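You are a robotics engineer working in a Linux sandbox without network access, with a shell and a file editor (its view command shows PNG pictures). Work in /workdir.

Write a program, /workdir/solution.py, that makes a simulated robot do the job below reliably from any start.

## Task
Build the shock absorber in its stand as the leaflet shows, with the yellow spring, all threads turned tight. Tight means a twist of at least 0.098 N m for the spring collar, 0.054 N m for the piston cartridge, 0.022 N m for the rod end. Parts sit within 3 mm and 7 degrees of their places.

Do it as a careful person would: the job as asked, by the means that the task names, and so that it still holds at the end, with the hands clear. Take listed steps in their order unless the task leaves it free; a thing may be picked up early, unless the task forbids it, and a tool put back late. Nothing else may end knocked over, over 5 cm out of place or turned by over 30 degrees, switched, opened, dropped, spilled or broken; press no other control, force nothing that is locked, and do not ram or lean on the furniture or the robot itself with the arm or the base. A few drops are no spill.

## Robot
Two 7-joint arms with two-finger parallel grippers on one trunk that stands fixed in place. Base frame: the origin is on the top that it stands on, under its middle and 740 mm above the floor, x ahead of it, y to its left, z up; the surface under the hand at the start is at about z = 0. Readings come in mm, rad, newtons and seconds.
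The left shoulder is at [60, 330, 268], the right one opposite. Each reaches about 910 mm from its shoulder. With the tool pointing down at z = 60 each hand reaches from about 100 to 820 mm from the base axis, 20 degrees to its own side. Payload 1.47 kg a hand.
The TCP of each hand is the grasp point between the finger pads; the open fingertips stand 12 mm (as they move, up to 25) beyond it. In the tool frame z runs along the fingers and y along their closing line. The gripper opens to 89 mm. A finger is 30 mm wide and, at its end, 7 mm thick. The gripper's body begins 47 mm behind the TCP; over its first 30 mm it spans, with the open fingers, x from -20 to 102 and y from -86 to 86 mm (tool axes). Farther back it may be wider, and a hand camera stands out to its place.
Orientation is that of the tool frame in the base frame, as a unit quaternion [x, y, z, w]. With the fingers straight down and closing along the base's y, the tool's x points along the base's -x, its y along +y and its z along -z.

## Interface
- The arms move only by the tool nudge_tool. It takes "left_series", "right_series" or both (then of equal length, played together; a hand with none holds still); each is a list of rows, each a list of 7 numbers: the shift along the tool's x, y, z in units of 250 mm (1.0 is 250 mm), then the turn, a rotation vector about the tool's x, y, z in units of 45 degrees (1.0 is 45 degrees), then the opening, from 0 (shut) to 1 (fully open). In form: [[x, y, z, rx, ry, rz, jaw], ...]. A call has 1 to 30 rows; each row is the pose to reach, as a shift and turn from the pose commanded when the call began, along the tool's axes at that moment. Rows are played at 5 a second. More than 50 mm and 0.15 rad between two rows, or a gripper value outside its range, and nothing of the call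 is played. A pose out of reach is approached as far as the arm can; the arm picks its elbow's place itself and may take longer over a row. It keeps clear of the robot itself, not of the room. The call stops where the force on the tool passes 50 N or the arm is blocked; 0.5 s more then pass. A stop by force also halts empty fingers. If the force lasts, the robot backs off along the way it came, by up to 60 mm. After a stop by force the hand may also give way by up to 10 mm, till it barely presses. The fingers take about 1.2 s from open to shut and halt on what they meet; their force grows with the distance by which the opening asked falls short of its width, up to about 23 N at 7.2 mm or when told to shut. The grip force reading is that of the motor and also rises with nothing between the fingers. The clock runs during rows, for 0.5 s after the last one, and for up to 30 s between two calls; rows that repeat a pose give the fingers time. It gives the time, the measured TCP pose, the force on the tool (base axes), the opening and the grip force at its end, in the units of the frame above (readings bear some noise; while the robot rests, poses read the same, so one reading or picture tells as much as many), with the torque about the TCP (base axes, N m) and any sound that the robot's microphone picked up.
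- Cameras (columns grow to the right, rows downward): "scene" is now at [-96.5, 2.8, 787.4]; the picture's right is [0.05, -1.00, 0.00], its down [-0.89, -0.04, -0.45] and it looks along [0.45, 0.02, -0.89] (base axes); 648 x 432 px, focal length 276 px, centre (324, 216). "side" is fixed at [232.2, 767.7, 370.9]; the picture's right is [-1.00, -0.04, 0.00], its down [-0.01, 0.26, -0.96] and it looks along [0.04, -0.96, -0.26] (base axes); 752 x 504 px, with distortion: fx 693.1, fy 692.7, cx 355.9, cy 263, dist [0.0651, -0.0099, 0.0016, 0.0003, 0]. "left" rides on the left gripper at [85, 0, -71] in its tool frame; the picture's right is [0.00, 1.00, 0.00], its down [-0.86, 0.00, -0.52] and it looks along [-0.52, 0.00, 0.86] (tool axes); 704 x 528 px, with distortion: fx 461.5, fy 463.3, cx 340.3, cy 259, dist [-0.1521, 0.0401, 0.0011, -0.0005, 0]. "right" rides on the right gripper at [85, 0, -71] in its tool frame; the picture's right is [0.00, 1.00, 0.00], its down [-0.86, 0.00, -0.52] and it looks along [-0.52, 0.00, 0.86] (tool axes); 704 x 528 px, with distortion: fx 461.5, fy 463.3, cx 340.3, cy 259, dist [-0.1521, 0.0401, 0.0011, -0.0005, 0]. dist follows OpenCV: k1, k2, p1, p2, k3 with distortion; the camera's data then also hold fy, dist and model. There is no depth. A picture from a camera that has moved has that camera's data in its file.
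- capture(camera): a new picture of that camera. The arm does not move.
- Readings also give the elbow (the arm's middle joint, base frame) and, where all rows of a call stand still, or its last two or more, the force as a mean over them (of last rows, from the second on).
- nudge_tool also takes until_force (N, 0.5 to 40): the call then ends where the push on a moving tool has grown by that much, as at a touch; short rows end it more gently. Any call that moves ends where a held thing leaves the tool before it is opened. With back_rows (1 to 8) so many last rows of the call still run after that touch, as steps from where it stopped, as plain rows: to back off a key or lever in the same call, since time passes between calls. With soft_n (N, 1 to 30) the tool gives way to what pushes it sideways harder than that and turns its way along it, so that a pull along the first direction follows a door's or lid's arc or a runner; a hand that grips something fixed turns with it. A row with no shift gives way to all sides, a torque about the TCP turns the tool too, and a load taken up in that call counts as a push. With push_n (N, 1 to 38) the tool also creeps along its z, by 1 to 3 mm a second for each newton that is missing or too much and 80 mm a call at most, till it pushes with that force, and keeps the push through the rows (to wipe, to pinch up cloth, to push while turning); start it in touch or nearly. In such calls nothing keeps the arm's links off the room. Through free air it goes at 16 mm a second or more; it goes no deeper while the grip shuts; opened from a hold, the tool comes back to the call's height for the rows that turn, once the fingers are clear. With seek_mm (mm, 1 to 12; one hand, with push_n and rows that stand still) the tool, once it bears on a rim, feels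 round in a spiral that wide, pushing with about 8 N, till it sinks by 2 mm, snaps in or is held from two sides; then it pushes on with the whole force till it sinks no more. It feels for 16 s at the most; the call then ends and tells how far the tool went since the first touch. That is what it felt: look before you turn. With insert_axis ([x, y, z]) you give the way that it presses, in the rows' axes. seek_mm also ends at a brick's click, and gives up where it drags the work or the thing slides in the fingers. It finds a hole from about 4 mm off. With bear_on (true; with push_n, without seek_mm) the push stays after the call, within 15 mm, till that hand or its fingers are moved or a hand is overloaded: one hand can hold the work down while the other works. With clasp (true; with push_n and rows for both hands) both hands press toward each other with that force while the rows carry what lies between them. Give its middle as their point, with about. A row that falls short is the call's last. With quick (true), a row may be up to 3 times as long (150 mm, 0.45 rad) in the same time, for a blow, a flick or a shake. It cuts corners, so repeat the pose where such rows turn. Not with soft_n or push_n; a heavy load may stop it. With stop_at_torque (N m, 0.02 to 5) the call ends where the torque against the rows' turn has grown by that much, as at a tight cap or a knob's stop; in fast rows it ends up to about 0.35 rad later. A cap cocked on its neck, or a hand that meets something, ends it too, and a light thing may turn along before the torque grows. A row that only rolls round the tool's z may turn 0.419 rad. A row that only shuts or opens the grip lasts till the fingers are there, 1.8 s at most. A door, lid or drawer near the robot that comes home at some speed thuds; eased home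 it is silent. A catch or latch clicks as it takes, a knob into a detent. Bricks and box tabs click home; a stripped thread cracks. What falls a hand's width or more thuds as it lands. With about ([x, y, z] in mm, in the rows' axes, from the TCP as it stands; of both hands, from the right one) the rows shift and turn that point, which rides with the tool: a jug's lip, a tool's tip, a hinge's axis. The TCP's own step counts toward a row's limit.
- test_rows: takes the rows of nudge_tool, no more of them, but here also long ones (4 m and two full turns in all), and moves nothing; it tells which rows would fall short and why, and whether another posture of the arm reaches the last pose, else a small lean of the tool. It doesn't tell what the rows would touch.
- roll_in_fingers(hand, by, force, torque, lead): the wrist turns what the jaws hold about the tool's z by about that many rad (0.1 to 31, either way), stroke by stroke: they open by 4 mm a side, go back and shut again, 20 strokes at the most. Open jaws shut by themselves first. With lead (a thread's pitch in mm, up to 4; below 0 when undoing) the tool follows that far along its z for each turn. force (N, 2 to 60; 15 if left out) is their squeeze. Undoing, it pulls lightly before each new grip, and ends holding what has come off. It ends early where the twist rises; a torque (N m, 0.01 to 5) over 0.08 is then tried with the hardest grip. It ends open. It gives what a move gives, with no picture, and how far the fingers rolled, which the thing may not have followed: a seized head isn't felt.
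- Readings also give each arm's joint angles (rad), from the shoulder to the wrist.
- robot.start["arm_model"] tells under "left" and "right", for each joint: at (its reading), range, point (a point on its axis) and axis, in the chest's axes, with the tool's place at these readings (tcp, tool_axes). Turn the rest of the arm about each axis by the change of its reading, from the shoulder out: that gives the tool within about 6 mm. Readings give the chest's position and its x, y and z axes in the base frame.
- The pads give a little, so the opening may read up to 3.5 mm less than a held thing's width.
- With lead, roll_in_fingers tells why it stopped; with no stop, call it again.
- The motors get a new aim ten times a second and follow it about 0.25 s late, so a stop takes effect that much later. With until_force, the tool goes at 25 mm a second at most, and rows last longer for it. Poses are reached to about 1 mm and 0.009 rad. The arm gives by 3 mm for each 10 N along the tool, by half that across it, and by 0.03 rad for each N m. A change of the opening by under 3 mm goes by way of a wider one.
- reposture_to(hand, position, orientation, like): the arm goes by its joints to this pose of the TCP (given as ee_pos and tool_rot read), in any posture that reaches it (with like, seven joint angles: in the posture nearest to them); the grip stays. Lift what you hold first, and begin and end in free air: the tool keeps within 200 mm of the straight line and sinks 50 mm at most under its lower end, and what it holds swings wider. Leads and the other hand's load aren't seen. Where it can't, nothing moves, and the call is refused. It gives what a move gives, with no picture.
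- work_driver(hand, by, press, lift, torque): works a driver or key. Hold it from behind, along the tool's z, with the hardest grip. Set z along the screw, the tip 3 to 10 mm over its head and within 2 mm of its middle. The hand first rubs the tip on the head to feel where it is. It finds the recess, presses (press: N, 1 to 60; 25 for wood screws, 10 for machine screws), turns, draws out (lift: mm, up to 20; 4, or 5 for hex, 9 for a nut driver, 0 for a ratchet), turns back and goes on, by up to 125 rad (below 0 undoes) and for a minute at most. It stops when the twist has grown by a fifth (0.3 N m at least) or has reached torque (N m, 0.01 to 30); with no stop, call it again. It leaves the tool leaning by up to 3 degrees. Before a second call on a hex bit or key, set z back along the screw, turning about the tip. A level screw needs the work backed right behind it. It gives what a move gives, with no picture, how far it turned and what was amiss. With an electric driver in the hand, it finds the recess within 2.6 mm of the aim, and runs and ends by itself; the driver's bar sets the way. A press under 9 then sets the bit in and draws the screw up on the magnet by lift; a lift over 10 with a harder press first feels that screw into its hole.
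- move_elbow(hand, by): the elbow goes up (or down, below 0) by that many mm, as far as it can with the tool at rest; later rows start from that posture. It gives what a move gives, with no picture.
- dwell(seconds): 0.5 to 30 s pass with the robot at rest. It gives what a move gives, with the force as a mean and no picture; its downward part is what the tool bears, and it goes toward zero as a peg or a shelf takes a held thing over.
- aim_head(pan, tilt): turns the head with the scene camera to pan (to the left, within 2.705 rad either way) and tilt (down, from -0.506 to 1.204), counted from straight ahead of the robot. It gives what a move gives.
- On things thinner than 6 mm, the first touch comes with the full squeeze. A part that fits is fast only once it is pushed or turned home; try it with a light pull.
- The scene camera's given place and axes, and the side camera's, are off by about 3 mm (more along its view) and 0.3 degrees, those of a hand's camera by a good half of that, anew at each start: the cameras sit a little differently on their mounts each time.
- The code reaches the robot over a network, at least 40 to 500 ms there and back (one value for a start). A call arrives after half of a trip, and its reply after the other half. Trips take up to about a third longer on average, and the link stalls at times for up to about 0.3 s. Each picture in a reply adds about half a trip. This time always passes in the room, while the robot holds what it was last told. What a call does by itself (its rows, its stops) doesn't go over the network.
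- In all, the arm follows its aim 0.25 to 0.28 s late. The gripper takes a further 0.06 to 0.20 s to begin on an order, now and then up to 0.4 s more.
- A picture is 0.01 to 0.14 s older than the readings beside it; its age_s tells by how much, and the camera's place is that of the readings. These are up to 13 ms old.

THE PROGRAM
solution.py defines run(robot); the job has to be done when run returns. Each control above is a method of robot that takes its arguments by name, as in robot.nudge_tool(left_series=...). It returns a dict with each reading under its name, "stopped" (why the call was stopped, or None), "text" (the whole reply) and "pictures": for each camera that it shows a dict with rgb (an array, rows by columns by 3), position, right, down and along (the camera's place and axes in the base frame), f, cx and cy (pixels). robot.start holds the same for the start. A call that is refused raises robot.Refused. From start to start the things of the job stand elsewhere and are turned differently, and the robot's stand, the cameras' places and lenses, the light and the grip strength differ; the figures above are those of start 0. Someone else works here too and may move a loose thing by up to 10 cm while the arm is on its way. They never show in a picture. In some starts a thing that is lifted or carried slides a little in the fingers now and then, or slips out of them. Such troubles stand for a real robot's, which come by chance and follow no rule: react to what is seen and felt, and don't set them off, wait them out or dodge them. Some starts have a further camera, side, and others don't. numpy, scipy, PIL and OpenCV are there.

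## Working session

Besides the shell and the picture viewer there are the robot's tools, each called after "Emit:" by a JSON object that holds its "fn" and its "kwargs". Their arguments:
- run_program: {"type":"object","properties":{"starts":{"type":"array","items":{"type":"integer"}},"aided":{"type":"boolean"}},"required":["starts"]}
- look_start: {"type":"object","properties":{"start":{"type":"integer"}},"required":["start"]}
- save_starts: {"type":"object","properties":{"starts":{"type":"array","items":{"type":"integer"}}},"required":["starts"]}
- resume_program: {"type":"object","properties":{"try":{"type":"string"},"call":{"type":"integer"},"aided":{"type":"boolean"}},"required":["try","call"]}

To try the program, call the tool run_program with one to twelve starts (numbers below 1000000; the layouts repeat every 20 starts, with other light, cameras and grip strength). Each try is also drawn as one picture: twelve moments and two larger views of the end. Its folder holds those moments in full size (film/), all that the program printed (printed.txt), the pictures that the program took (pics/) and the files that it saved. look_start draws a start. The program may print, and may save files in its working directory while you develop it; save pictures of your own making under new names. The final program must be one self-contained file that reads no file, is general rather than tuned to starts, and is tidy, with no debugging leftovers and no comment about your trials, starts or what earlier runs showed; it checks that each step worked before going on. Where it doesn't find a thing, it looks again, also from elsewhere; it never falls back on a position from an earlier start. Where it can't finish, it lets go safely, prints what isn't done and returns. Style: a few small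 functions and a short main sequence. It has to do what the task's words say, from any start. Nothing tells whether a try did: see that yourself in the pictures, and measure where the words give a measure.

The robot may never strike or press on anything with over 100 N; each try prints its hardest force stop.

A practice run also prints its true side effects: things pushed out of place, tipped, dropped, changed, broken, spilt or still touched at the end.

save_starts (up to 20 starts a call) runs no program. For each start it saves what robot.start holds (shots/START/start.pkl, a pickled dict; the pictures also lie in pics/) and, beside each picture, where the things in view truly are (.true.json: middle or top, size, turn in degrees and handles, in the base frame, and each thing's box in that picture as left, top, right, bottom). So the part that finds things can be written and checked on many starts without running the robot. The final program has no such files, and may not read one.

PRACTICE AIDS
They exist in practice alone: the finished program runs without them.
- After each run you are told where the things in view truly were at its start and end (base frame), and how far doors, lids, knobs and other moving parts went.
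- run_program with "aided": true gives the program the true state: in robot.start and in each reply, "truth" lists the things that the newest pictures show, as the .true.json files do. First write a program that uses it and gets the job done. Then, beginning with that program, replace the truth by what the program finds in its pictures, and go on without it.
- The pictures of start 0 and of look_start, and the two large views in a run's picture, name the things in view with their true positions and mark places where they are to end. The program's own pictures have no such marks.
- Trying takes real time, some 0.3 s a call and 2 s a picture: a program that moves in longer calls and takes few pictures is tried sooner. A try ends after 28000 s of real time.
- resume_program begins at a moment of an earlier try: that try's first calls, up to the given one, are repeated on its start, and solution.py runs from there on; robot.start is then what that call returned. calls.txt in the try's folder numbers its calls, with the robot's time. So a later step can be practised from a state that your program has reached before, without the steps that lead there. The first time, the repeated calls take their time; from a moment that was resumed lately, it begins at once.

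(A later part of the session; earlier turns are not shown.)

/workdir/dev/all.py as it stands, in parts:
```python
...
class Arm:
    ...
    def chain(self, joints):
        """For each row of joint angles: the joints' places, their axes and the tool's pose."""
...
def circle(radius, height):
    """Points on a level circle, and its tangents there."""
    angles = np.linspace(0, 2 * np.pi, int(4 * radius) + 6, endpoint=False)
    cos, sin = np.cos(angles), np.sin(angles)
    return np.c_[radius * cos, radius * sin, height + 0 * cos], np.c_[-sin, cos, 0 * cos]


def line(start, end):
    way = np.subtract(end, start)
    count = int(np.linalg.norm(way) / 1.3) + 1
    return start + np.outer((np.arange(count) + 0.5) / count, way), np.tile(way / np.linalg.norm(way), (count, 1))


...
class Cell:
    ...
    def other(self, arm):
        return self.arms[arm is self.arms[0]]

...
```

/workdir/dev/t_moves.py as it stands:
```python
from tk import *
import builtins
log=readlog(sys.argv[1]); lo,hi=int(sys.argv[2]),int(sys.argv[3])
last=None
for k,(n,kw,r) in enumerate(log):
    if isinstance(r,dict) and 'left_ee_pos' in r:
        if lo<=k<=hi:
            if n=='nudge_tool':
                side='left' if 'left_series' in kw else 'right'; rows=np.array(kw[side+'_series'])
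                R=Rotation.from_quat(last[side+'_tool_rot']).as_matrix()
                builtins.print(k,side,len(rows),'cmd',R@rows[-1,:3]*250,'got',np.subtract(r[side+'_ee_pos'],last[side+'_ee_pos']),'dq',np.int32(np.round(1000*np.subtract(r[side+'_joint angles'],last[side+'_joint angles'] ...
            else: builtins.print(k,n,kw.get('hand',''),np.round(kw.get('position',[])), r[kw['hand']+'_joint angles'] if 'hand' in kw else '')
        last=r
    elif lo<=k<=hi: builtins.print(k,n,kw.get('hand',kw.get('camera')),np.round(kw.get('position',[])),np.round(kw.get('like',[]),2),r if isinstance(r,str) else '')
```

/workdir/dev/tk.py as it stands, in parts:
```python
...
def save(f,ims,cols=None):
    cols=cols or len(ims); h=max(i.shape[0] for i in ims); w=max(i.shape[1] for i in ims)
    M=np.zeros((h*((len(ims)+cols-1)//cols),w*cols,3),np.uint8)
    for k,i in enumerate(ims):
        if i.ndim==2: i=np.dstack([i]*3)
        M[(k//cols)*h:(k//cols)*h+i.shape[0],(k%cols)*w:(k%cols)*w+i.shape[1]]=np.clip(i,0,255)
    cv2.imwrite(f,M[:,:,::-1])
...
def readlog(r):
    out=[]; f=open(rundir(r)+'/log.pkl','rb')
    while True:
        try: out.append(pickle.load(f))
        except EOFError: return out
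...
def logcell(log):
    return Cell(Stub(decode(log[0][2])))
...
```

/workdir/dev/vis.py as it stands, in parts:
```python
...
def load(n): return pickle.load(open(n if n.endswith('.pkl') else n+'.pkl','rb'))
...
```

```bash
cd /workdir; grep -H -i 'trying\|shove' runs/032_*/out.txt | cut -c1-170; grep -c REFUSED runs/032_*/out.txt; grep -c '===== straighten' runs/032_*/out.txt; awk '/===== rod end/{f=1} f' runs/032_start75/out.txt | cut -c1-190 | head -40
```

```text
runs/032_start45/out.txt:Trying again: the left arm found no way to its place.
runs/032_start45/out.txt:Trying again: the left arm found no way to its place.
runs/032_start45/out.txt:Trying again: no way to get at the yellow spring.
runs/032_start45/out.txt:Trying again: no way to get at the yellow spring.
runs/032_start64/out.txt:Trying again: no way to hand the rod end over.
runs/032_start74/out.txt:Trying again: the shock body does not sit in the fingers as it should.
runs/032_start74/out.txt:Trying again: no way to hand the rod end over.
runs/032_start75/out.txt:Trying again: the fingers did not close on the spring collar.
runs/032_start76/out.txt:Trying again: the fingers did not close on the spring cup.
runs/032_start79/out.txt:Trying again: the left arm found no way to its place.
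runs/032_start79/out.txt:Trying again: the left arm found no way to its place.
runs/032_start45/out.txt:16
runs/032_start47/out.txt:1
runs/032_start64/out.txt:16
runs/032_start73/out.txt:1
runs/032_start74/out.txt:0
runs/032_start75/out.txt:1
runs/032_start76/out.txt:2
runs/032_start79/out.txt:8
runs/032_start45/out.txt:1
runs/032_start47/out.txt:1
runs/032_start64/out.txt:4
runs/032_start73/out.txt:1
runs/032_start74/out.txt:3
runs/032_start75/out.txt:2
runs/032_start76/out.txt:1
runs/032_start79/out.txt:1
===== rod end 480 1024.5
close rod end 1.38 [414.4, 52.7, 8.6] 0 None
approach rod end left pitch 0 lean 0 in tool [ 0. -0. 32.] 14.5 0.0
last look 0.66 0.81 [-0.67  0.32 -0.  ]
[498] closed left t 1058.8 [414.4, 52.9, 40.9] F [0.1, -0.5, 0.2] T [0.02, 0.0, 0.02] w 14.9 27.8 
hold rod end 3 [0.28, 0.23, 0.31, 0.26] [-0.04 -0.09 -0.89] [-0.19 -0.08 -0.9 ]
axis [0.49, 0.49, 0.48] [ 0.14 -0.3  19.86] [ -0.    -1.2  139.46]
[515] above left t 1090.7 [288.9, -85.2, 174.1] F [-0.4, -0.6, 1.1] T [0.0, -0.02, -0.02] w 14.7 27.8 
[  0.02   0.11 143.04]
[516] entered left t 1092.8 [289.3, -85.1, 169.5] F [-0.5, -0.2, -0.3] T [0.02, 0.0, -0.02] w 14.7 28.1 stopped in row 8 (left hand): the force on the tool changed by as much as was asked; t
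[  0.41   0.17 138.43]
[517] above left t 1094.0 [288.7, -85.5, 173.6] F [0.7, -0.8, -0.6] T [-0.1, 0.0, -0.01] w 14.7 27.1 
[ -0.12  -0.39 142.54]
[518] entered left t 1096.3 [289.1, -86.1, 168.8] F [-0.2, -0.8, -0.9] T [-0.09, -0.01, -0.01] w 14.7 27.7 stopped in row 8 (left hand): the force on the tool changed by as much as was asked
[  0.21  -0.96 137.74]
[521] upright left t 1099.5 [289.0, -83.6, 169.0] F [-0.7, -0.5, 0.0] T [-0.11, 0.0, 0.01] w 14.7 28.5 
[521] low left t 1099.5 [289.0, -83.6, 169.0] F [-0.7, -0.5, 0.0] T [-0.11, 0.0, 0.01] w 14.7 28.5 
[  0.11   0.3  137.79] 137.0
[522] low left t 1101.1 [289.3, -83.6, 169.0] F [-0.1, -0.1, 0.2] T [-0.17, 0.01, 0.02] w 14.8 27.7 stopped in row 5 (left hand): the force on the tool changed by as much as was asked; the c
[  0.41   0.3  137.79] 137.0
[523] rolled left t 1171.0 [288.4, -83.7, 165.8] F [-1.5, -0.9, -0.6] T [-0.01, -0.02, 0.0] w 22.4 0.0 
['fingers rolled: 19.373', 'strokes: 7']
[525] rolled left t 1231.4 [289.6, -83.2, 162.1] F [0.1, -1.3, 0.3] T [0.01, -0.02, -0.01] w 22.4 0.1 
['fingers rolled: 15.882', 'strokes: 6']
[528] rolled left t 1258.0 [288.7, -84.7, 162.4] F [-0.1, -0.2, -0.2] T [0.0, 0.02, 0.02] w 22.4 0.1 the twist at the wrist rose to the torque asked for
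['fingers rolled: 2.321', 'strokes: 3', 'stopped: the twist at the wrist rose to the torque asked for']
[531] rolled left t 1272.0 [288.2, -83.8, 163.1] F [-0.5, -0.1, 0.0] T [0.03, 0.03, 0.03] w 20.1 0.1 the twist at the wrist rose to the torque asked for
['fingers rolled: 0.017', 'strokes: 2', 'stopped: the twist at the wrist rose to the torque asked for']
axis [0.45, 0.45, 0.45] [-0.23  0.12 19.84] [  0.04   0.68 139.44]
inspect rod end 3 [(0.55, 132.2), (0.53, 132.3), (0.44, 132.2), (0.33, 132.4)] [ -0.19  -0.05 132.25] None
===== straighten 545 1290.8 145.36380020789056 -1.0
approach rod end right pitch 0 lean 0 in tool [ 0. -0. 32.] 14.5 0.0
[558] upright right t 1312.0 [289.3, -85.2, 164.1] F [-0.4, 1.0, 0.3] T [0.15, 0.04, 0.02] w 14.8 27.9 
axis [0.43, 0.45, 0.45] [-0.07 -0.32 19.89] [  0.33  -2.25 139.48]
inspect rod end 3 [(0.55, 132.1), (0.33, 132.2), (0.29, 132.0), (0.29, 132.1)] [ -0.08  -0.03 132.15] None
===== straighten 570 1327.3 146.40917755808294 1.0
approach rod end right pitch 0 lean 1 in tool [ 0. -0. 32.] 14.5 0.0
[577] upright right t 1342.2 [289.4, -83.5, 163.9] F [-0.4, -1.4, -0.5] T [-0.09, 0.05, 0.0] w 14.6 28.5 
axis [0.46, 0.46, 0.47] [ 0.14  0.5  19.86] [  0.55   0.63 139.46]
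inspect rod end 3 [(0.58, 132.3), (0.55, 132.3), (0.33, 132.1), (0.28, 132.1)] [ -0.13   0.18 132.26] None
```

```bash
cd /workdir && grep -i '=====\|trying\|survey\|close \|rival\|approach\|last look\|inspect' runs/032_start45/out.txt | cut -c1-170 | tail -n +8
```

```text
===== shock body 64 96.0
close shock body 1.62 [224.2, -23.9, 85.2] 180 None
approach shock body right pitch 180 lean 0 in tool [-0.   -0.   -6.55] 23.4 0.0
last look 0.57 0.99 [-0.12  0.16 -0.  ]
inspect shock body 3 [(0.54, 12.3), (0.52, 12.5), (0.24, 25.2), (0.22, 25.5)] [-0.31 -0.03 12.29] None
===== spring collar 134 258.3
close spring collar 1.57 [215.0, -294.0, 17.0] 180 None
approach spring collar left pitch 0 lean 0 in tool [ 0.  -0.  26.4] 28.2 1.14
last look 0.67 0.99 [ 0.1  -0.21 -0.  ]
inspect spring collar 3 [(0.6, 39.2), (0.2, 47.6), (0.19, 47.8), (0.13, 83.3)] [-0.08  0.26 39.22] None
===== piston cartridge 191 463.8
close piston cartridge 1.33 [394.4, -78.4, 0.1] 0 None
approach piston cartridge right pitch 0 lean 0 in tool [ 0. -0. 36.] 19.8 0.0
last look 0.53 0.99 [ 0.04  0.   -0.  ]
inspect piston cartridge 3 [(0.58, 73.1), (0.57, 73.2), (0.2, 85.0), (0.16, 87.6)] [-0.01  0.05 73.14] None
===== bump stop 246 651.2
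close bump stop 1.21 [145.1, 33.8, 10.0] 180 None
rival spring cup 0.26 [163.7, 36.1, 9.2]
rival rod end 0.41 [136.8, 38.0, 18.6]
approach bump stop left pitch 0 lean 0 in tool [ 0.   0.  25.7] 13.8 0.27
last look 0.62 0.61 [ 0.4  -0.04 -0.  ]
inspect bump stop 3 [(0.49, 101.1), (0.12, 106.2), (0.08, 139.0), (0.07, 111.8)] [ -0.05  -0.41 101.07] None
===== yellow spring 298 757.6
close yellow spring 1.61 [117.4, -216.7, 77.7] 180 None
Trying again: the left arm found no way to its place.
===== yellow spring 324 832.3
close yellow spring 1.55 [117.1, -216.7, 0.2] 0 None
Trying again: the left arm found no way to its place.
===== yellow spring 354 901.5
close yellow spring 1.54 [116.9, -216.7, 77.5] 180 None
Trying again: no way to get at the yellow spring.
===== yellow spring 383 1007.3
close yellow spring 1.51 [116.9, -216.6, 77.5] 180 None
Trying again: no way to get at the yellow spring.
===== yellow spring 412 1112.3
close yellow spring 1.54 [116.9, -216.7, 77.9] 180 None
approach yellow spring right pitch 15 lean 15 in tool [16.82 -0.   85.19] 26 0.34
last look 0.34 0.86 [-0.14  0.81  0.  ]
inspect yellow spring 3 [(0.49, 46.6), (0.48, 46.9), (0.31, 59.2), (0.28, 65.2)] [ 0.32  0.39 46.64] None
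===== spring cup 478 1251.4
close spring cup 1.3 [358.9, -190.0, 8.8] 0 None
approach spring cup right pitch 0 lean 0 in tool [ 0.   -0.   26.15] 27.8 0.88
last look 0.63 0.03 [ 0.11  0.11 -0.  ]
inspect spring cup 3 [(0.69, 120.9), (0.66, 121.0), (0.16, 129.1), (0.05, 138.1)] [  0.22   0.02 120.87] None
===== rod end 532 1353.1
close rod end 1.61 [146.3, 97.1, 0.1] 0 None
approach rod end left pitch 0 lean 0 in tool [ 0.  -0.  36.5] 14.5 0.18
last look 0.68 0.95 [ 0.11  0.4  -0.  ]
inspect rod end 3 [(0.49, 132.5), (0.48, 132.6), (0.3, 132.8), (0.27, 132.8)] [ -0.11   0.03 132.49] None
===== straighten 589 1609.8 -3.8043595218043063 -1.0
approach rod end right pitch 0 lean 0 in tool [ 0. -0. 32.] 14.5 0.0
inspect rod end 3 [(0.7, 132.4), (0.42, 132.6), (0.35, 132.5), (0.33, 132.5)] [ -0.3    0.01 132.44] None
```

```bash
cd /workdir && awk '/===== shock body/{f=1} /===== spring collar/{f=0} f' runs/032_start74/out.txt | cut -c1-190; cd dev; export OMP_NUM_THREADS=1; python t_moves.py 032_start45 298 435 | grep -v ' cmd \|capture' | cut -c1-170
```

```text
===== shock body 64 89.5
close shock body 1.62 [274.0, 76.0, 84.8] 180 None
approach shock body left pitch 180 lean 0 in tool [-0.    0.   -6.55] 23.4 0.0
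last look 0.62 0.98 [ 0.1  -0.54  0.  ]
[82] closed left t 153.4 [274.0, 75.9, 78.3] F [-0.3, 0.1, 0.1] T [0.01, -0.02, 0.02] w 23.8 27.7 
hold shock body 3 [0.21, 0.17, 0.22, 0.15] [0.42 0.09 0.19] [-0.11 -0.94 -0.01]
hold shock body 3 [0.09, 0.13, 0.13, 0.1] [ 1.59  0.1  -2.16] [0.17 1.7  0.42]
Trying again: the shock body does not sit in the fingers as it should.
inspect shock body 3 [(0.12, 15.8), (0.07, 14.5), (0.06, 25.6), (0.05, 32.9)] [ 0.02  0.08 15.77] None
===== shock body 135 268.7
survey shock body [(1.19, [300.0, -156.0, 21.0]), (0.42, [537.0, -190.0, 46.0]), (0.4, [293.0, -133.0, 77.0]), (0.39, [288.0, -122.0, 87.0]), (0.15, [311.0, -176.0, 86.0])]
close shock body 1.26 [300.7, -156.2, 20.7] 88 None
approach shock body right pitch 90 lean 12 in tool [-20.55   0.    22.4 ] 23.4 0.34
last look 0.55 0.57 [ 0.22  0.15 -0.  ]
[189] closed right t 373.7 [306.6, -136.7, 44.8] F [0.5, -0.7, -0.1] T [0.04, -0.01, 0.01] w 23.8 28.7 
hold shock body 3 [0.53, 0.52, 0.54, 0.45] [-0.37  0.08  1.28] [ 0.11 -0.05 -0.23]
hold shock body 3 [0.51, 0.54, 0.51, 0.52] [ 0.65 -0.13  0.07] [-0.39 -0.36 -0.73]
[227] above left t 445.7 [289.7, -33.7, 115.3] F [0.6, 0.6, 1.0] T [-0.04, 0.02, 0.02] w 17.9 27.5 
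[ 0.59  0.19 34.35]
[228] entered left t 448.4 [289.4, -34.3, 106.7] F [0.8, 0.4, -0.5] T [-0.04, -0.01, -0.01] w 17.9 27.9 
[ 0.29 -0.42 25.75]
[230] upright left t 450.6 [289.4, -33.3, 106.6] F [-0.8, 0.2, -0.9] T [0.0, 0.01, -0.01] w 17.9 27.6 
[231] low left t 452.2 [289.7, -33.9, 96.7] F [-0.1, -0.6, 0.9] T [-0.02, 0.01, 0.01] w 17.9 27.9 
[ 0.59 -0.02 15.75] 13.0
[232] low left t 454.8 [289.6, -33.7, 93.6] F [-0.3, 0.2, 0.3] T [0.06, -0.04, -0.01] w 17.9 28.0 stopped in row 9 (left hand): the force on the tool changed by as much as was asked; the c
[ 0.49  0.18 12.65] 13.0
inspect shock body 3 [(0.7, 12.5), (0.69, 12.6), (0.29, 25.1), (0.24, 30.8)] [ 0.47 -0.2  12.51] None
300 reposture_to left [340. 380. 400.] [-0.12, -0.611, -0.033, 2.089, -0.019, 1.663, 0.489]
301 reposture_to left [ 164. -230.  118.] [1.23, 0.623, 0.028, 1.492, 0.347, 1.283, 0.852]
304 reposture_to left [ 187. -236.  173.] [1.196, 0.618, 0.026, 1.339, 0.328, 1.442, 0.873]
305 reposture_to left [ 117. -168.  118.] [1.564, 0.089, -0.091, 2.461, 0.239, 0.178, 2.82]
308 reposture_to left [ 116. -144.  173.] [1.326, -0.119, 0.126, 2.508, 0.175, 0.339, 2.871]
309 reposture_to left [ 164. -205.  118.] [1.211, 0.4, 0.023, 1.874, 0.508, 0.963, 1.182]
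313 reposture_to left [ 132. -205.  136.] [ 1.37  0.26 -0.01  2.03  0.34  0.76  1.82] it found no way there; nothing moved
314 reposture_to left [ 164. -204.  260.] [1.19, 0.248, 0.026, 1.677, 0.428, 1.279, 1.344]
315 reposture_to left [ 132. -205.  136.] [ 1.37  0.26 -0.01  2.03  0.34  0.76  1.82] it found no way there; nothing moved
316 reposture_to left [340. 380. 400.] [-0.145, -0.614, -0.021, 2.093, -0.01, 1.663, 1.808]
317 reposture_to left [ 132. -205.  136.] [ 1.37  0.26 -0.01  2.03  0.34  0.76  1.82] it found no way there; nothing moved
318 reposture_to left [ 144. -195.  194.] [1.3, 0.159, 0.031, 1.988, 0.291, 0.901, 1.848]
319 reposture_to left [ 132. -205.  136.] [ 1.37  0.26 -0.01  2.03  0.34  0.76  1.82] it found no way there; nothing moved
323 reposture_to left [340. 380. 400.] [-0.096, -0.62, -0.052, 2.096, -0.028, 1.66, -1.71]
326 reposture_to right [ 340. -380.  400.] [-0.129, -0.613, -0.03, 2.093, -0.016, 1.662, -0.18]
327 reposture_to right [ 117. -168.  117.] [1.316, -0.541, 0.037, 2.85, -0.08, 1.243, -0.188]
330 reposture_to right [ 117. -143.  172.] [1.388, -0.55, -0.014, 2.684, -0.089, 1.417, -0.164]
331 reposture_to right [ 165. -204.  117.] [0.642, -0.62, 0.014, 2.904, 0.18, 1.253, 0.302]
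334 reposture_to right [ 164. -204.  260.] [0.625, -0.785, 0.012, 2.571, 0.157, 1.744, 0.368]
335 reposture_to right [  22. -191.  260.] [2.231, -0.953, 0.031, 2.663, -0.225, 1.772, -0.644]
336 reposture_to right [  22. -191.  151.] [2.204, -0.901, 0.042, 2.95, -0.222, 1.44, -0.585]
339 reposture_to right [  23. -192.  260.] [2.231, -0.958, 0.028, 2.662, -0.225, 1.773, -0.642]
340 reposture_to right [ 340. -380.  400.] [-0.098, -0.613, -0.051, 2.089, -0.03, 1.665, -1.709]
342 reposture_to left [ 136. -212.  137.] [ 1.32  0.36  0.02  1.87  0.32  0.94 -1.76] it found no way there; nothing moved
343 reposture_to left [340. 380. 430.] [-0.089, -0.585, -0.052, 1.983, -0.028, 1.738, -1.709]
344 reposture_to left [ 136. -212.  137.] [ 1.32  0.36  0.02  1.87  0.32  0.94 -1.76] it found no way there; nothing moved
345 reposture_to left [340. 380. 400.] [-0.077, -0.618, -0.063, 2.094, -0.035, 1.66, -1.74]
346 reposture_to left [ 136. -212.  137.] [ 1.32  0.36  0.02  1.87  0.32  0.94 -1.76] it found no way there; nothing moved
347 reposture_to left [340. 379. 460.] [-0.143, -0.541, -0.019, 1.862, -0.009, 1.815, -1.772]
348 reposture_to left [340. 379. 430.] [-0.113, -0.581, -0.037, 1.981, -0.021, 1.738, -1.758]
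349 reposture_to left [ 136. -212.  137.] [ 1.32  0.36  0.02  1.87  0.32  0.94 -1.76] it found no way there; nothing moved
353 reposture_to left [340. 380. 400.] [-0.105, -0.614, -0.045, 2.091, -0.026, 1.663, -1.712]
356 reposture_to right [ 340. -380.  400.] [-0.131, -0.611, -0.03, 2.089, -0.016, 1.663, -0.176]
357 reposture_to right [ 117. -168.  117.] [1.321, -0.546, 0.031, 2.854, -0.082, 1.241, -0.188]
360 reposture_to right [ 117. -144.  172.] [1.388, -0.555, -0.016, 2.686, -0.089, 1.417, -0.166]
361 reposture_to right [ 165. -204.  117.] [0.639, -0.614, 0.017, 2.899, 0.182, 1.257, 0.304]
364 reposture_to right [ 165. -204.  260.] [0.621, -0.78, 0.01, 2.571, 0.159, 1.74, 0.363]
365 reposture_to right [  22. -191.  260.] [2.231, -0.956, 0.03, 2.663, -0.227, 1.772, -0.646]
366 reposture_to right [  22. -191.  152.] [2.204, -0.909, 0.04, 2.95, -0.222, 1.443, -0.586]
369 reposture_to right [  22. -191.  260.] [2.231, -0.96, 0.03, 2.667, -0.225, 1.768, -0.644]
370 reposture_to right [ 340. -380.  400.] [-0.096, -0.614, -0.052, 2.093, -0.028, 1.663, -1.716]
372 reposture_to left [ 136. -217.  136.] [ 1.34  0.42 -0.    1.76  0.29  1.05  1.15] it found no way there; nothing moved
373 reposture_to left [340. 380. 430.] [-0.099, -0.583, -0.047, 1.981, -0.026, 1.74, -1.712]
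374 reposture_to left [ 136. -217.  136.] [ 1.34  0.42 -0.    1.76  0.29  1.05  1.15] it found no way there; nothing moved
375 reposture_to left [340. 380. 400.] [-0.12, -0.613, -0.035, 2.091, -0.021, 1.663, 1.15]
376 reposture_to left [ 136. -217.  136.] [ 1.34  0.42 -0.    1.76  0.29  1.05  1.15] it found no way there; nothing moved
377 reposture_to left [ 152. -218.  194.] [1.285, 0.37, 0.026, 1.658, 0.255, 1.204, 1.173]
378 reposture_to left [ 136. -217.  136.] [ 1.34  0.42 -0.    1.76  0.29  1.05  1.15] it found no way there; nothing moved
382 reposture_to left [340. 380. 400.] [-0.094, -0.614, -0.054, 2.093, -0.028, 1.662, -1.71]
385 reposture_to right [ 340. -380.  400.] [-0.115, -0.613, -0.038, 2.091, -0.023, 1.663, -0.171]
386 reposture_to right [ 117. -168.  117.] [1.316, -0.538, 0.037, 2.85, -0.079, 1.243, -0.188]
389 reposture_to right [ 117. -143.  172.] [1.388, -0.545, -0.016, 2.679, -0.087, 1.419, -0.164]
390 reposture_to right [ 165. -204.  117.] [0.639, -0.623, 0.023, 2.906, 0.18, 1.251, 0.307]
393 reposture_to right [ 164. -204.  260.] [0.621, -0.789, 0.012, 2.573, 0.157, 1.742, 0.365]
394 reposture_to right [  22. -191.  260.] [2.236, -0.958, 0.03, 2.663, -0.227, 1.773, -0.642]
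395 reposture_to right [  22. -191.  151.] [2.21, -0.908, 0.04, 2.951, -0.222, 1.44, -0.583]
398 reposture_to right [  22. -191.  260.] [2.232, -0.963, 0.028, 2.667, -0.227, 1.772, -0.644]
399 reposture_to right [ 340. -380.  400.] [-0.101, -0.614, -0.047, 2.091, -0.026, 1.663, -1.714]
401 reposture_to left [ 136. -218.  136.] [ 1.34  0.42 -0.    1.76  0.29  1.06  1.13] it found no way there; nothing moved
402 reposture_to left [340. 380. 430.] [-0.089, -0.581, -0.056, 1.981, -0.028, 1.738, -1.707]
403 reposture_to left [ 136. -218.  136.] [ 1.34  0.42 -0.    1.76  0.29  1.06  1.13] it found no way there; nothing moved
404 reposture_to left [340. 380. 400.] [-0.143, -0.613, -0.021, 2.091, -0.01, 1.663, 1.124]
405 reposture_to left [ 136. -218.  136.] [ 1.34  0.42 -0.    1.76  0.29  1.06  1.13] it found no way there; nothing moved
406 reposture_to left [ 152. -218.  194.] [1.279, 0.377, 0.035, 1.649, 0.253, 1.211, 1.157]
407 reposture_to left [ 136. -218.  136.] [ 1.34  0.42 -0.    1.76  0.29  1.06  1.13] it found no way there; nothing moved
411 reposture_to left [340. 380. 400.] [-0.098, -0.613, -0.051, 2.089, -0.03, 1.663, -1.716]
414 reposture_to right [ 340. -380.  400.] [-0.119, -0.611, -0.035, 2.089, -0.021, 1.665, -0.171]
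415 reposture_to right [ 117. -167.  117.] [1.323, -0.536, 0.031, 2.848, -0.08, 1.243, -0.185]
418 reposture_to right [ 117. -143.  172.] [1.388, -0.541, -0.014, 2.679, -0.086, 1.419, -0.164]
419 reposture_to right [ 164. -204.  117.] [0.641, -0.618, 0.024, 2.902, 0.182, 1.25, 0.307]
422 reposture_to right [ 164. -203.  260.] [0.623, -0.785, 0.012, 2.573, 0.159, 1.742, 0.367]
423 reposture_to right [  22. -191.  260.] [2.232, -0.949, 0.031, 2.662, -0.225, 1.77, -0.644]
424 reposture_to right [  22. -191.  151.] [2.206, -0.899, 0.04, 2.948, -0.222, 1.438, -0.585]
428 reposture_to right [ 120. -196.  145.] [1.213, -0.942, 0.012, 2.967, -0.04, 1.374, -0.199]
```

```bash
cd /workdir/dev; export OMP_NUM_THREADS=1; for s in 79 64; do grep -i '=====\|trying\|refused\|approach' ../runs/032_start$s/out.txt | cut -c1-60 | uniq -c | grep -B2 -A2 'REFUSED\|Trying';  python t_moves.py 032_start$s 0 999 | grep -v ' cmd \|capture' | grep -B1 'no way' | cut -c1-130; done
```

```text
      1 approach yellow spring right pitch 15 lean 15 in tool [16.82
      1 ===== spring cup 359 914.0
      4 REFUSED reposture_to it found no way there; nothing moved
      1 Trying again: the left arm found no way to its place.
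      1 ===== spring cup 384 969.1
      4 REFUSED reposture_to it found no way there; nothing moved
      1 Trying again: the left arm found no way to its place.
      1 ===== spring cup 410 1016.5
      1 approach spring cup left pitch 0 lean 0 in tool [ 0.   -0.  
372 reposture_to right [ 340. -380.  400.] [-0.094, -0.613, -0.054, 2.089, -0.03, 1.663, -1.712]
374 reposture_to left [ 173. -258.   86.] [ 1.38  0.58  0.    1.65 -0.    0.9  -0.2 ] it found no way there; nothing moved
375 reposture_to left [340. 380. 430.] [-0.089, -0.578, -0.051, 1.979, -0.03, 1.738, -1.709]
376 reposture_to left [ 173. -258.   86.] [ 1.38  0.58  0.    1.65 -0.    0.9  -0.2 ] it found no way there; nothing moved
377 reposture_to left [340. 380. 400.] [-0.119, -0.611, -0.035, 2.091, -0.021, 1.663, -0.199]
378 reposture_to left [ 173. -258.   86.] [ 1.38  0.58  0.    1.65 -0.    0.9  -0.2 ] it found no way there; nothing moved
379 reposture_to left [ 173. -258.  146.] [ 1.38  0.5   0.    1.6  -0.    1.04 -0.2 ] it found no way there; nothing moved
--
396 reposture_to right [ 340. -380.  400.] [-0.087, -0.613, -0.056, 2.089, -0.033, 1.665, -1.71]
398 reposture_to left [ 173. -258.   86.] [ 1.39  0.58 -0.01  1.65  0.01  0.9   0.59] it found no way there; nothing moved
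399 reposture_to left [340. 380. 430.] [-0.087, -0.581, -0.052, 1.981, -0.031, 1.738, -1.707]
400 reposture_to left [ 173. -258.   86.] [ 1.39  0.58 -0.01  1.65  0.01  0.9   0.59] it found no way there; nothing moved
401 reposture_to left [340. 380. 400.] [-0.131, -0.611, -0.028, 2.091, -0.017, 1.663, 0.585]
402 reposture_to left [ 173. -258.   86.] [ 1.39  0.58 -0.01  1.65  0.01  0.9   0.59] it found no way there; nothing moved
--
404 reposture_to left [340. 380. 400.] [-0.131, -0.611, -0.028, 2.087, -0.017, 1.665, 0.583]
405 reposture_to left [ 173. -258.   86.] [ 1.39  0.58 -0.01  1.65  0.01  0.9   0.59] it found no way there; nothing moved
      1 approach yellow spring left pitch 0 lean 0 in tool [ 0. -0. 
      1 ===== spring cup 370 849.1
     16 REFUSED reposture_to it found no way there; nothing moved
      1 approach spring cup left pitch 0 lean 0 in tool [ 0.   -0.  
      1 ===== rod end 443 968.9
      1 approach rod end left pitch 105 lean 6 in tool [23.39  0.   
      1 Trying again: no way to hand the rod end over.
      1 ===== rod end 474 1034.6
      1 approach rod end left pitch 90 lean 8 in tool [ 5.  -0.  22.
377 reposture_to left [ 160. -187.   98.] [1.34, 0.332, 0.009, 2.019, 0.136, 0.764, -1.365]
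380 reposture_to left [ 165. -184.  158.] [ 1.32  0.23  0.01  1.97  0.12  0.91 -1.35] it found no way there; nothing moved
381 reposture_to left [ 165. -184.  158.] [ 1.32  0.23  0.01  1.97  0.12  0.91 -1.35] it found no way there; nothing moved
382 reposture_to left [ 165. -184.  158.] [ 1.32  0.23  0.01  1.97  0.12  0.91 -1.35] it found no way there; nothing moved
383 reposture_to left [ 165. -184.  158.] [ 1.32  0.23  0.01  1.97  0.12  0.91 -1.35] it found no way there; nothing moved
384 reposture_to left [ 165. -184.  158.] [ 1.32  0.23  0.01  1.97  0.12  0.91 -1.35] it found no way there; nothing moved
385 reposture_to left [ 165. -184.  158.] [ 1.32  0.23  0.01  1.97  0.12  0.91 -1.35] it found no way there; nothing moved
386 reposture_to left [ 165. -184.  158.] [ 1.32  0.23  0.01  1.97  0.12  0.91 -1.35] it found no way there; nothing moved
387 reposture_to left [ 165. -184.  158.] [ 1.32  0.23  0.01  1.97  0.12  0.91 -1.35] it found no way there; nothing moved
388 reposture_to left [ 165. -184.  158.] [ 1.32  0.23  0.01  1.97  0.12  0.91 -1.35] it found no way there; nothing moved
389 reposture_to left [ 165. -184.  158.] [ 1.32  0.23  0.01  1.97  0.12  0.91 -1.35] it found no way there; nothing moved
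390 reposture_to left [ 165. -184.  158.] [ 1.32  0.23  0.01  1.97  0.12  0.91 -1.35] it found no way there; nothing moved
391 reposture_to left [ 165. -184.  158.] [ 1.32  0.23  0.01  1.97  0.12  0.91 -1.35] it found no way there; nothing moved
392 reposture_to left [ 165. -184.  158.] [ 1.32  0.23  0.01  1.97  0.12  0.91 -1.35] it found no way there; nothing moved
393 reposture_to left [ 165. -184.  158.] [ 1.32  0.23  0.01  1.97  0.12  0.91 -1.35] it found no way there; nothing moved
394 reposture_to left [ 165. -184.  158.] [ 1.32  0.23  0.01  1.97  0.12  0.91 -1.35] it found no way there; nothing moved
395 reposture_to left [ 165. -184.  158.] [ 1.32  0.23  0.01  1.97  0.12  0.91 -1.35] it found no way there; nothing moved
```

```bash
cd /workdir/dev; export OMP_NUM_THREADS=1; cat > t_ref3.py <<'E'
from tk import *
import builtins; P=builtins.print
rows=[]
for run in sorted(glob.glob('../runs/02[2-9]_*')+glob.glob('../runs/03*_*')):
    try: log=readlog(run.split('/')[-1]+'/../'+run.split('/')[-1])
    except Exception as e: continue
    if 'arm_model' not in log[0][2]: continue
    cell=logcell(log); last=log[0][2]
    for n,kw,r in log[1:]:
        if n=='reposture_to':
            a=cell.arms[kw['hand']=='right']; o=cell.other(a)
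            J=np.array([kw['like'],last[a.side+'_joint angles']]); p,ax,T=a.chain(J); po,_,To=o.chain(np.array([last[o.side+'_joint angles']]))
            rows.append(dict(run=run[8:],sign=a.sign,ref=isinstance(r,str),J=J,p=p,T=T,po=po[0],To=To[0],Jo=last[o.side+'_joint angles']))
        if isinstance(r,dict) and 'left_ee_pos' in r: last=r
pickle.dump(rows,open('/tmp/refs.pkl','wb')); P(len(rows),sum(r['ref'] for r in rows))
E
timeout 550 python t_ref3.py; cat > t_ref4.py <<'E'
from tk import *
import builtins; P=builtins.print
rows=pickle.load(open('/tmp/refs.pkl','rb')); seen=set()
for r in rows:
    if r['ref']:
        m=[1,r['sign'],1]; key=(r['run'],tuple(r['T'][0,:3,3].round(-1)))
        if key in seen: continue
        seen.add(key); P(r['run'],r['sign'],'tcp',np.int32(r['T'][0,:3,3]*m),'wrist',np.int32(r['p'][0,4]*m),'elbow',np.int32(r['p'][0,3]*m),'J',r['J'][0],'from',np.int32(r['T'][1,:3,3]*m),'other',np.int32(r['To'][:3,3]*m))
import matplotlib
E
python t_ref4.py 2>&1 | cut -c1-210
```

```text
10291 262
022_start12 1 tcp [ 117 -105  145] wrist [110 -19 388] elbow [ 66 283 562] J [ 1.43 -0.02 -0.    2.33  0.04  0.79 -0.61] from [119 -75 148] other [ 340 -379  400]
022_start12 1 tcp [ 119 -107  211] wrist [ 88 -56 462] elbow [ 63 279 561] J [ 1.5  -0.01 -0.    2.08 -0.14  1.16 -0.88] from [217 -70 238] other [ 340 -380  400]
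022_start12 1 tcp [ 119 -107  260] wrist [ 87 -56 511] elbow [ 62 289 563] J [ 1.5  -0.04 -0.    1.98 -0.13  1.3  -0.9 ] from [217 -70 267] other [ 340 -380  400]
022_start12 1 tcp [ 153 -136  211] wrist [125 -95 464] elbow [ 73 240 551] J [ 1.42  0.13  0.    1.91 -0.1   1.22 -0.64] from [340 379 400] other [ 340 -380  400]
022_start12 1 tcp [ 153 -136  260] wrist [124 -95 513] elbow [ 72 249 554] J [ 1.42  0.1   0.    1.81 -0.1   1.35 -0.65] from [339 379 430] other [ 339 -380  400]
023_start1 1 tcp [ 166 -165   90] wrist [  88 -119  331] elbow [ 69 175 521] J [ 1.51  0.37 -0.    1.99 -0.52  0.93 -1.03] from [339 380 399] other [ 339 -380  399]
023_start1 1 tcp [ 166 -165  259] wrist [  75 -116  496] elbow [ 63 230 548] J [ 1.54  0.17  0.    1.78 -0.42  1.32 -1.21] from [340 380 399] other [ 340 -380  399]
023_start1 1 tcp [ 165 -153   90] wrist [ 90 -82 327] elbow [ 69 199 535] J [ 1.5   0.28 -0.    2.15 -0.61  0.78 -1.19] from [ 165 -152  259] other [ 340 -380  399]
023_start10 -1 tcp [ 134 -154   82] wrist [  60 -110  325] elbow [ 59 179 524] J [ 1.57  0.35 -0.    2.04 -0.51  0.93 -0.96] from [ 224 -117   82] other [ 340 -379  400]
023_start10 -1 tcp [ 134 -154  260] wrist [  46 -106  497] elbow [ 57 240 551] J [ 1.6   0.13  0.    1.82 -0.41  1.34 -1.15] from [ 224 -117  259] other [ 340 -379  400]
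023_start10 -1 tcp [ 135 -188   87] wrist [  92 -103  327] elbow [ 71 184 527] J [ 1.49  0.34  0.    2.06 -0.36  0.72 -1.38] from [340 380 400] other [ 340 -379  399]
023_start10 -1 tcp [ 135 -188  260] wrist [  82 -102  497] elbow [ 64 243 552] J [ 1.52  0.12  0.    1.83 -0.26  1.15 -1.53] from [339 380 429] other [ 340 -379  399]
023_start16 -1 tcp [ 96 -93 117] wrist [  71 -121  373] elbow [ 63 192 531] J [ 1.55  0.3  -0.    1.96 -0.12  1.29 -0.23] from [140  19 260] other [ 340 -379  400]
023_start16 -1 tcp [ 96 -93 260] wrist [  68 -120  515] elbow [ 61 228 547] J [ 1.55  0.17  0.    1.72 -0.11  1.66 -0.27] from [140  19 260] other [ 340 -379  400]
023_start16 1 tcp [  84 -147  138] wrist [ 80 -72 385] elbow [ 65 237 550] J [ 1.51  0.14  0.01  2.14 -0.    0.86 -2.21] from [340 380 400] other [ 339 -380  400]
023_start16 1 tcp [  84 -147  259] wrist [ 80 -72 506] elbow [ 62 274 560] J [ 1.52  0.01  0.    1.94 -0.    1.19 -2.21] from [340 380 431] other [ 339 -380  400]
023_start4 1 tcp [ 169 -211  260] wrist [ 163 -174  515] elbow [ 93 169 516] J [ 1.37  0.41 -0.    1.39  0.01  1.5   0.06] from [ 168 -211   93] other [ 339 -379  399]
023_start4 1 tcp [ 136 -178   94] wrist [104 -92 335] elbow [ 74 195 533] J [ 1.46  0.29  0.01  2.1  -0.23  0.71 -1.76] from [339 380 399] other [ 340 -379  399]
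023_start4 1 tcp [ 136 -178  260] wrist [ 97 -92 500] elbow [ 66 253 555] J [ 1.48  0.09  0.    1.87 -0.16  1.14 -1.86] from [339 380 400] other [ 340 -379  399]
023_start4 1 tcp [ 139 -171  260] wrist [103 -76 497] elbow [ 66 267 558] J [ 1.46  0.04  0.    1.93 -0.14  1.08 -2.14] from [ 139 -171   93] other [ 340 -379  399]
025_start28 1 tcp [350   0 260] wrist [309 246 324] elbow [ 67 327 565] J [ 0.33 -0.15 -0.    2.7   1.84  1.39  0.04] from [274 177 159] other [ 340 -379  399]
025_start31 1 tcp [ 137 -149  260] wrist [ 173 -167  515] elbow [ 95 174 519] J [ 1.35  0.39 -0.    1.42  0.12  1.74  0.29] from [339 380 400] other [ 339 -379  399]
025_start31 1 tcp [ 136 -120  101] wrist [146 -67 354] elbow [ 83 221 544] J [ 1.36  0.21 -0.    2.16  0.15  0.89  0.73] from [ 136 -120  261] other [ 339 -379  399]
025_start37 1 tcp [ 150 -200  185] wrist [ 214 -181  434] elbow [114 148 497] J [1.28 0.51 0.   1.46 0.28 1.49 0.68] from [340 379 399] other [ 340 -380  400]
025_start37 1 tcp [ 96   1 186] wrist [104 149 397] elbow [ 22 463 531] J [ 1.31 -0.66  0.02  2.85  0.47  0.7   2.05] from [ 151 -200  186] other [ 339 -379  399]
025_start37 1 tcp [ 150 -200  259] wrist [ 218 -180  508] elbow [114 155 502] J [1.27 0.49 0.   1.29 0.28 1.67 0.73] from [ 151 -200  186] other [ 339 -379  399]
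025_start39 1 tcp [ 173 -257   86] wrist [ 158 -183  333] elbow [ 98 128 483] J [ 1.38  0.58 -0.    1.65  0.    0.91  0.34] from [339 379 399] other [ 339 -380  399]
025_start39 1 tcp [ 173 -257  165] wrist [ 158 -182  412] elbow [ 93 150 502] J [ 1.39  0.48 -0.01  1.57  0.    1.09  1.13] from [ 172 -258  105] other [ 339 -379  399]
030_start44 1 tcp [ 171 -220  153] wrist [ 166 -184  409] elbow [ 97 147 500] J [ 1.37  0.5  -0.    1.56  0.01  1.24  0.05] from [340 379 400] other [ 339 -380  399]
030_start44 1 tcp [ 165 -184  157] wrist [ 167 -111  405] elbow [ 91 205 536] J [ 1.32  0.27  0.01  1.91  0.11  0.99 -1.87] from [ 159 -185   98] other [ 339 -380  400]
030_start53 1 tcp [350   0 260] wrist [309 246 324] elbow [ 67 327 565] J [ 0.33 -0.15 -0.    2.7   1.84  1.39  0.07] from [225 124 139] other [ 339 -379  399]
030_start57 1 tcp [ 150 -200  186] wrist [ 214 -182  436] elbow [114 148 497] J [1.28 0.51 0.   1.46 0.28 1.49 0.69] from [ 86 -90 172] other [ 339 -380  399]
030_start58 1 tcp [339 380 400] wrist [264 368 646] elbow [-64 316 537] J [-0.12 -0.61 -0.04  2.09 -0.02  1.66 -0.56] from [ 275 -181  221] other [ 339 -380  400]
031_start64 1 tcp [ 171 -221  153] wrist [ 166 -185  409] elbow [ 97 147 499] J [ 1.37  0.5  -0.    1.55  0.01  1.24  0.05] from [339 380 400] other [ 339 -380  400]
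031_start64 1 tcp [ 165 -185  157] wrist [ 168 -113  405] elbow [ 91 203 535] J [ 1.32  0.28  0.01  1.9   0.12  1.   -1.87] from [ 158 -185   97] other [ 339 -380  400]
031_start68 1 tcp [350   0 260] wrist [309 246 324] elbow [ 67 327 565] J [ 0.33 -0.15 -0.    2.7   1.84  1.39  0.04] from [274 176 139] other [ 339 -380  399]
031_start69 -1 tcp [350   0 260] wrist [309 246 324] elbow [ 67 327 565] J [ 0.33 -0.15 -0.    2.7   1.84  1.39 -0.25] from [274  24 137] other [ 340 -379  399]
032_start45 1 tcp [ 132 -204  136] wrist [148 -95 369] elbow [ 85 206 537] J [ 1.37  0.26 -0.01  2.03  0.34  0.76  1.82] from [ 163 -204  118] other [ 340 -380  399]
032_start45 1 tcp [ 135 -212  136] wrist [ 167 -128  378] elbow [ 96 183 524] J [ 1.32  0.36  0.02  1.87  0.32  0.94 -1.76] from [339 379 400] other [ 340 -379  400]
032_start45 1 tcp [ 136 -217  135] wrist [ 172 -149  382] elbow [ 97 167 514] J [ 1.34  0.42 -0.    1.76  0.29  1.05  1.15] from [339 380 400] other [ 339 -380  399]
032_start47 1 tcp [350   0 259] wrist [309 246 324] elbow [ 67 327 565] J [ 0.33 -0.15 -0.    2.7   1.84  1.39  0.08] from [224 125 137] other [ 340 -380  400]
032_start64 1 tcp [ 165 -183  158] wrist [163 -98 402] elbow [ 88 215 541] J [ 1.32  0.23  0.01  1.97  0.12  0.91 -1.35] from [ 160 -187   99] other [ 339 -380  399]
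032_start73 1 tcp [350   0 260] wrist [309 246 324] elbow [ 67 327 565] J [ 0.33 -0.15 -0.    2.7   1.84  1.39  0.08] from [224 126 138] other [ 340 -379  400]
032_start75 -1 tcp [289  83 260] wrist [237 139 506] elbow [  0 394 552] J [ 0.82 -0.48  0.    2.4   0.    1.22  0.04] from [349  73 259] other [ 339 -380  400]
032_start76 1 tcp [350   0 259] wrist [309 246 324] elbow [ 67 327 565] J [ 0.33 -0.15 -0.    2.7   1.84  1.39 -0.25] from [224  25 137] other [ 339 -379  399]
032_start79 1 tcp [ 173 -257   86] wrist [ 159 -183  332] elbow [ 99 128 483] J [ 1.38  0.58  0.    1.65 -0.    0.9  -0.2 ] from [339 379 399] other [ 340 -380  400]
032_start79 1 tcp [ 173 -257  146] wrist [ 159 -183  392] elbow [ 95 145 499] J [ 1.38  0.5   0.    1.6  -0.    1.04 -0.2 ] from [340 379 399] other [ 340 -380  400]
Traceback (most recent call last):
  File "/workdir/dev/t_ref4.py", line 9, in <module>
    import matplotlib
ModuleNotFoundError: No module named 'matplotlib'
```

```bash
cd /workdir/dev; export OMP_NUM_THREADS=1; cat > t_ref5.py <<'E'
from tk import *
import builtins; P=builtins.print
rows=pickle.load(open('/tmp/refs.pkl','rb'))
ims=[]
for (a,b) in [((4,0),(4,1)),((4,2),(4,1)),((3,0),(3,1))]:
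    im=np.full((700,600,3),255,np.uint8); off=[0,300,-100][len(ims)]
    for v in range(-100,800,50): cv2.line(im,(2*(v-off),0),(2*(v-off),700),(220,220,220)); cv2.putText(im,str(v),(2*(v-off),690),0,.4,(0,0,0))
    y0=[50,50,400][len(ims)]
    for v in range(-300,500,50): cv2.line(im,(0,2*(y0-v)),(600,2*(y0-v)),(220,220,220)); cv2.putText(im,str(v),(0,2*(y0-v)),0,.4,(0,0,0))
    for ref in (0,1):
      for r in rows:
        if r['ref']==ref and r['p'][0,4,1]*r['sign']<40 and r['p'][0,4,0]<300:
            p=r['p'][0]*[1,r['sign'],1]; cv2.circle(im,(int(2*(p[a]-off)),int(2*(y0-p[b]))),5 if ref else 2,(255,0,0) if ref else (0,140,0) if r['sign']>0 else (0,0,255),1 if ref else -1)
    ims.append(im)
save('m.png',ims)
E
python t_ref5.py; python t_moves.py 032_start64 370 402 | cut -c1-150 | uniq -f1 | head -24
```

```text
370 capture left [] [] 
371 left 2 cmd [ 0.  0. -0.] got [ 0.1  0.1 -0.1] dq [0 0 0 0 0 0 0] Fz -1.1 
372 reposture_to left [330. -91. 295.] [0.944, 0.476, 0.024, 1.185, 0.065, 1.894, 0.19]
373 reposture_to left [ 198. -220.   84.] [1.244, 0.808, 0.009, 1.255, 0.176, 1.463, 0.41]
374 left 2 cmd [-0. -0. -0.] got [-0.1  0.4 -0.5] dq [ 0 -5  0 12  0 -9 -2] Fz 0.7 
375 capture left [] [] 
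376 reposture_to left [ 197. -179.  208.] [1.264, 0.188, 0.007, 1.878, 0.112, 1.054, -1.4]
377 reposture_to left [ 160. -187.   98.] [1.34, 0.332, 0.009, 2.019, 0.136, 0.764, -1.365]
378 left 2 cmd [ 0.  0. -0.] got [-0.2  0.   0.1] dq [ 0 -2  0  0  0 -1  0] Fz -0.6 
379 capture left [] [] 
380 reposture_to left [ 165. -184.  158.] [ 1.32  0.23  0.01  1.97  0.12  0.91 -1.35] it found no way there; nothing moved
396 reposture_to left [ 150. -138.  260.] [1.475, -0.271, -0.082, 2.379, -0.094, 0.614, -2.993]
397 reposture_to left [ 150. -138.   84.] [1.216, 0.122, 0.103, 2.555, -0.428, 0.047, -2.71]
398 left 2 cmd [ 0. -0. -0.] got [-0.1 -0.5  0.1] dq [-1  2  2 -2  2 -2 -2] Fz -0.3 
399 capture left [] [] 
400 left 2 cmd [ 0. -0. -0.] got [ 0.   0.  -0.1] dq [1 0 0 0 0 0 0] Fz -0.4 
401 reposture_to left [ 144. -114.  139.] [1.422, -0.117, -0.049, 2.63, -0.166, 0.208, -2.927]
402 reposture_to left [340. 380. 400.] [-0.073, -0.62, -0.068, 2.093, -0.037, 1.662, -2.691]
```

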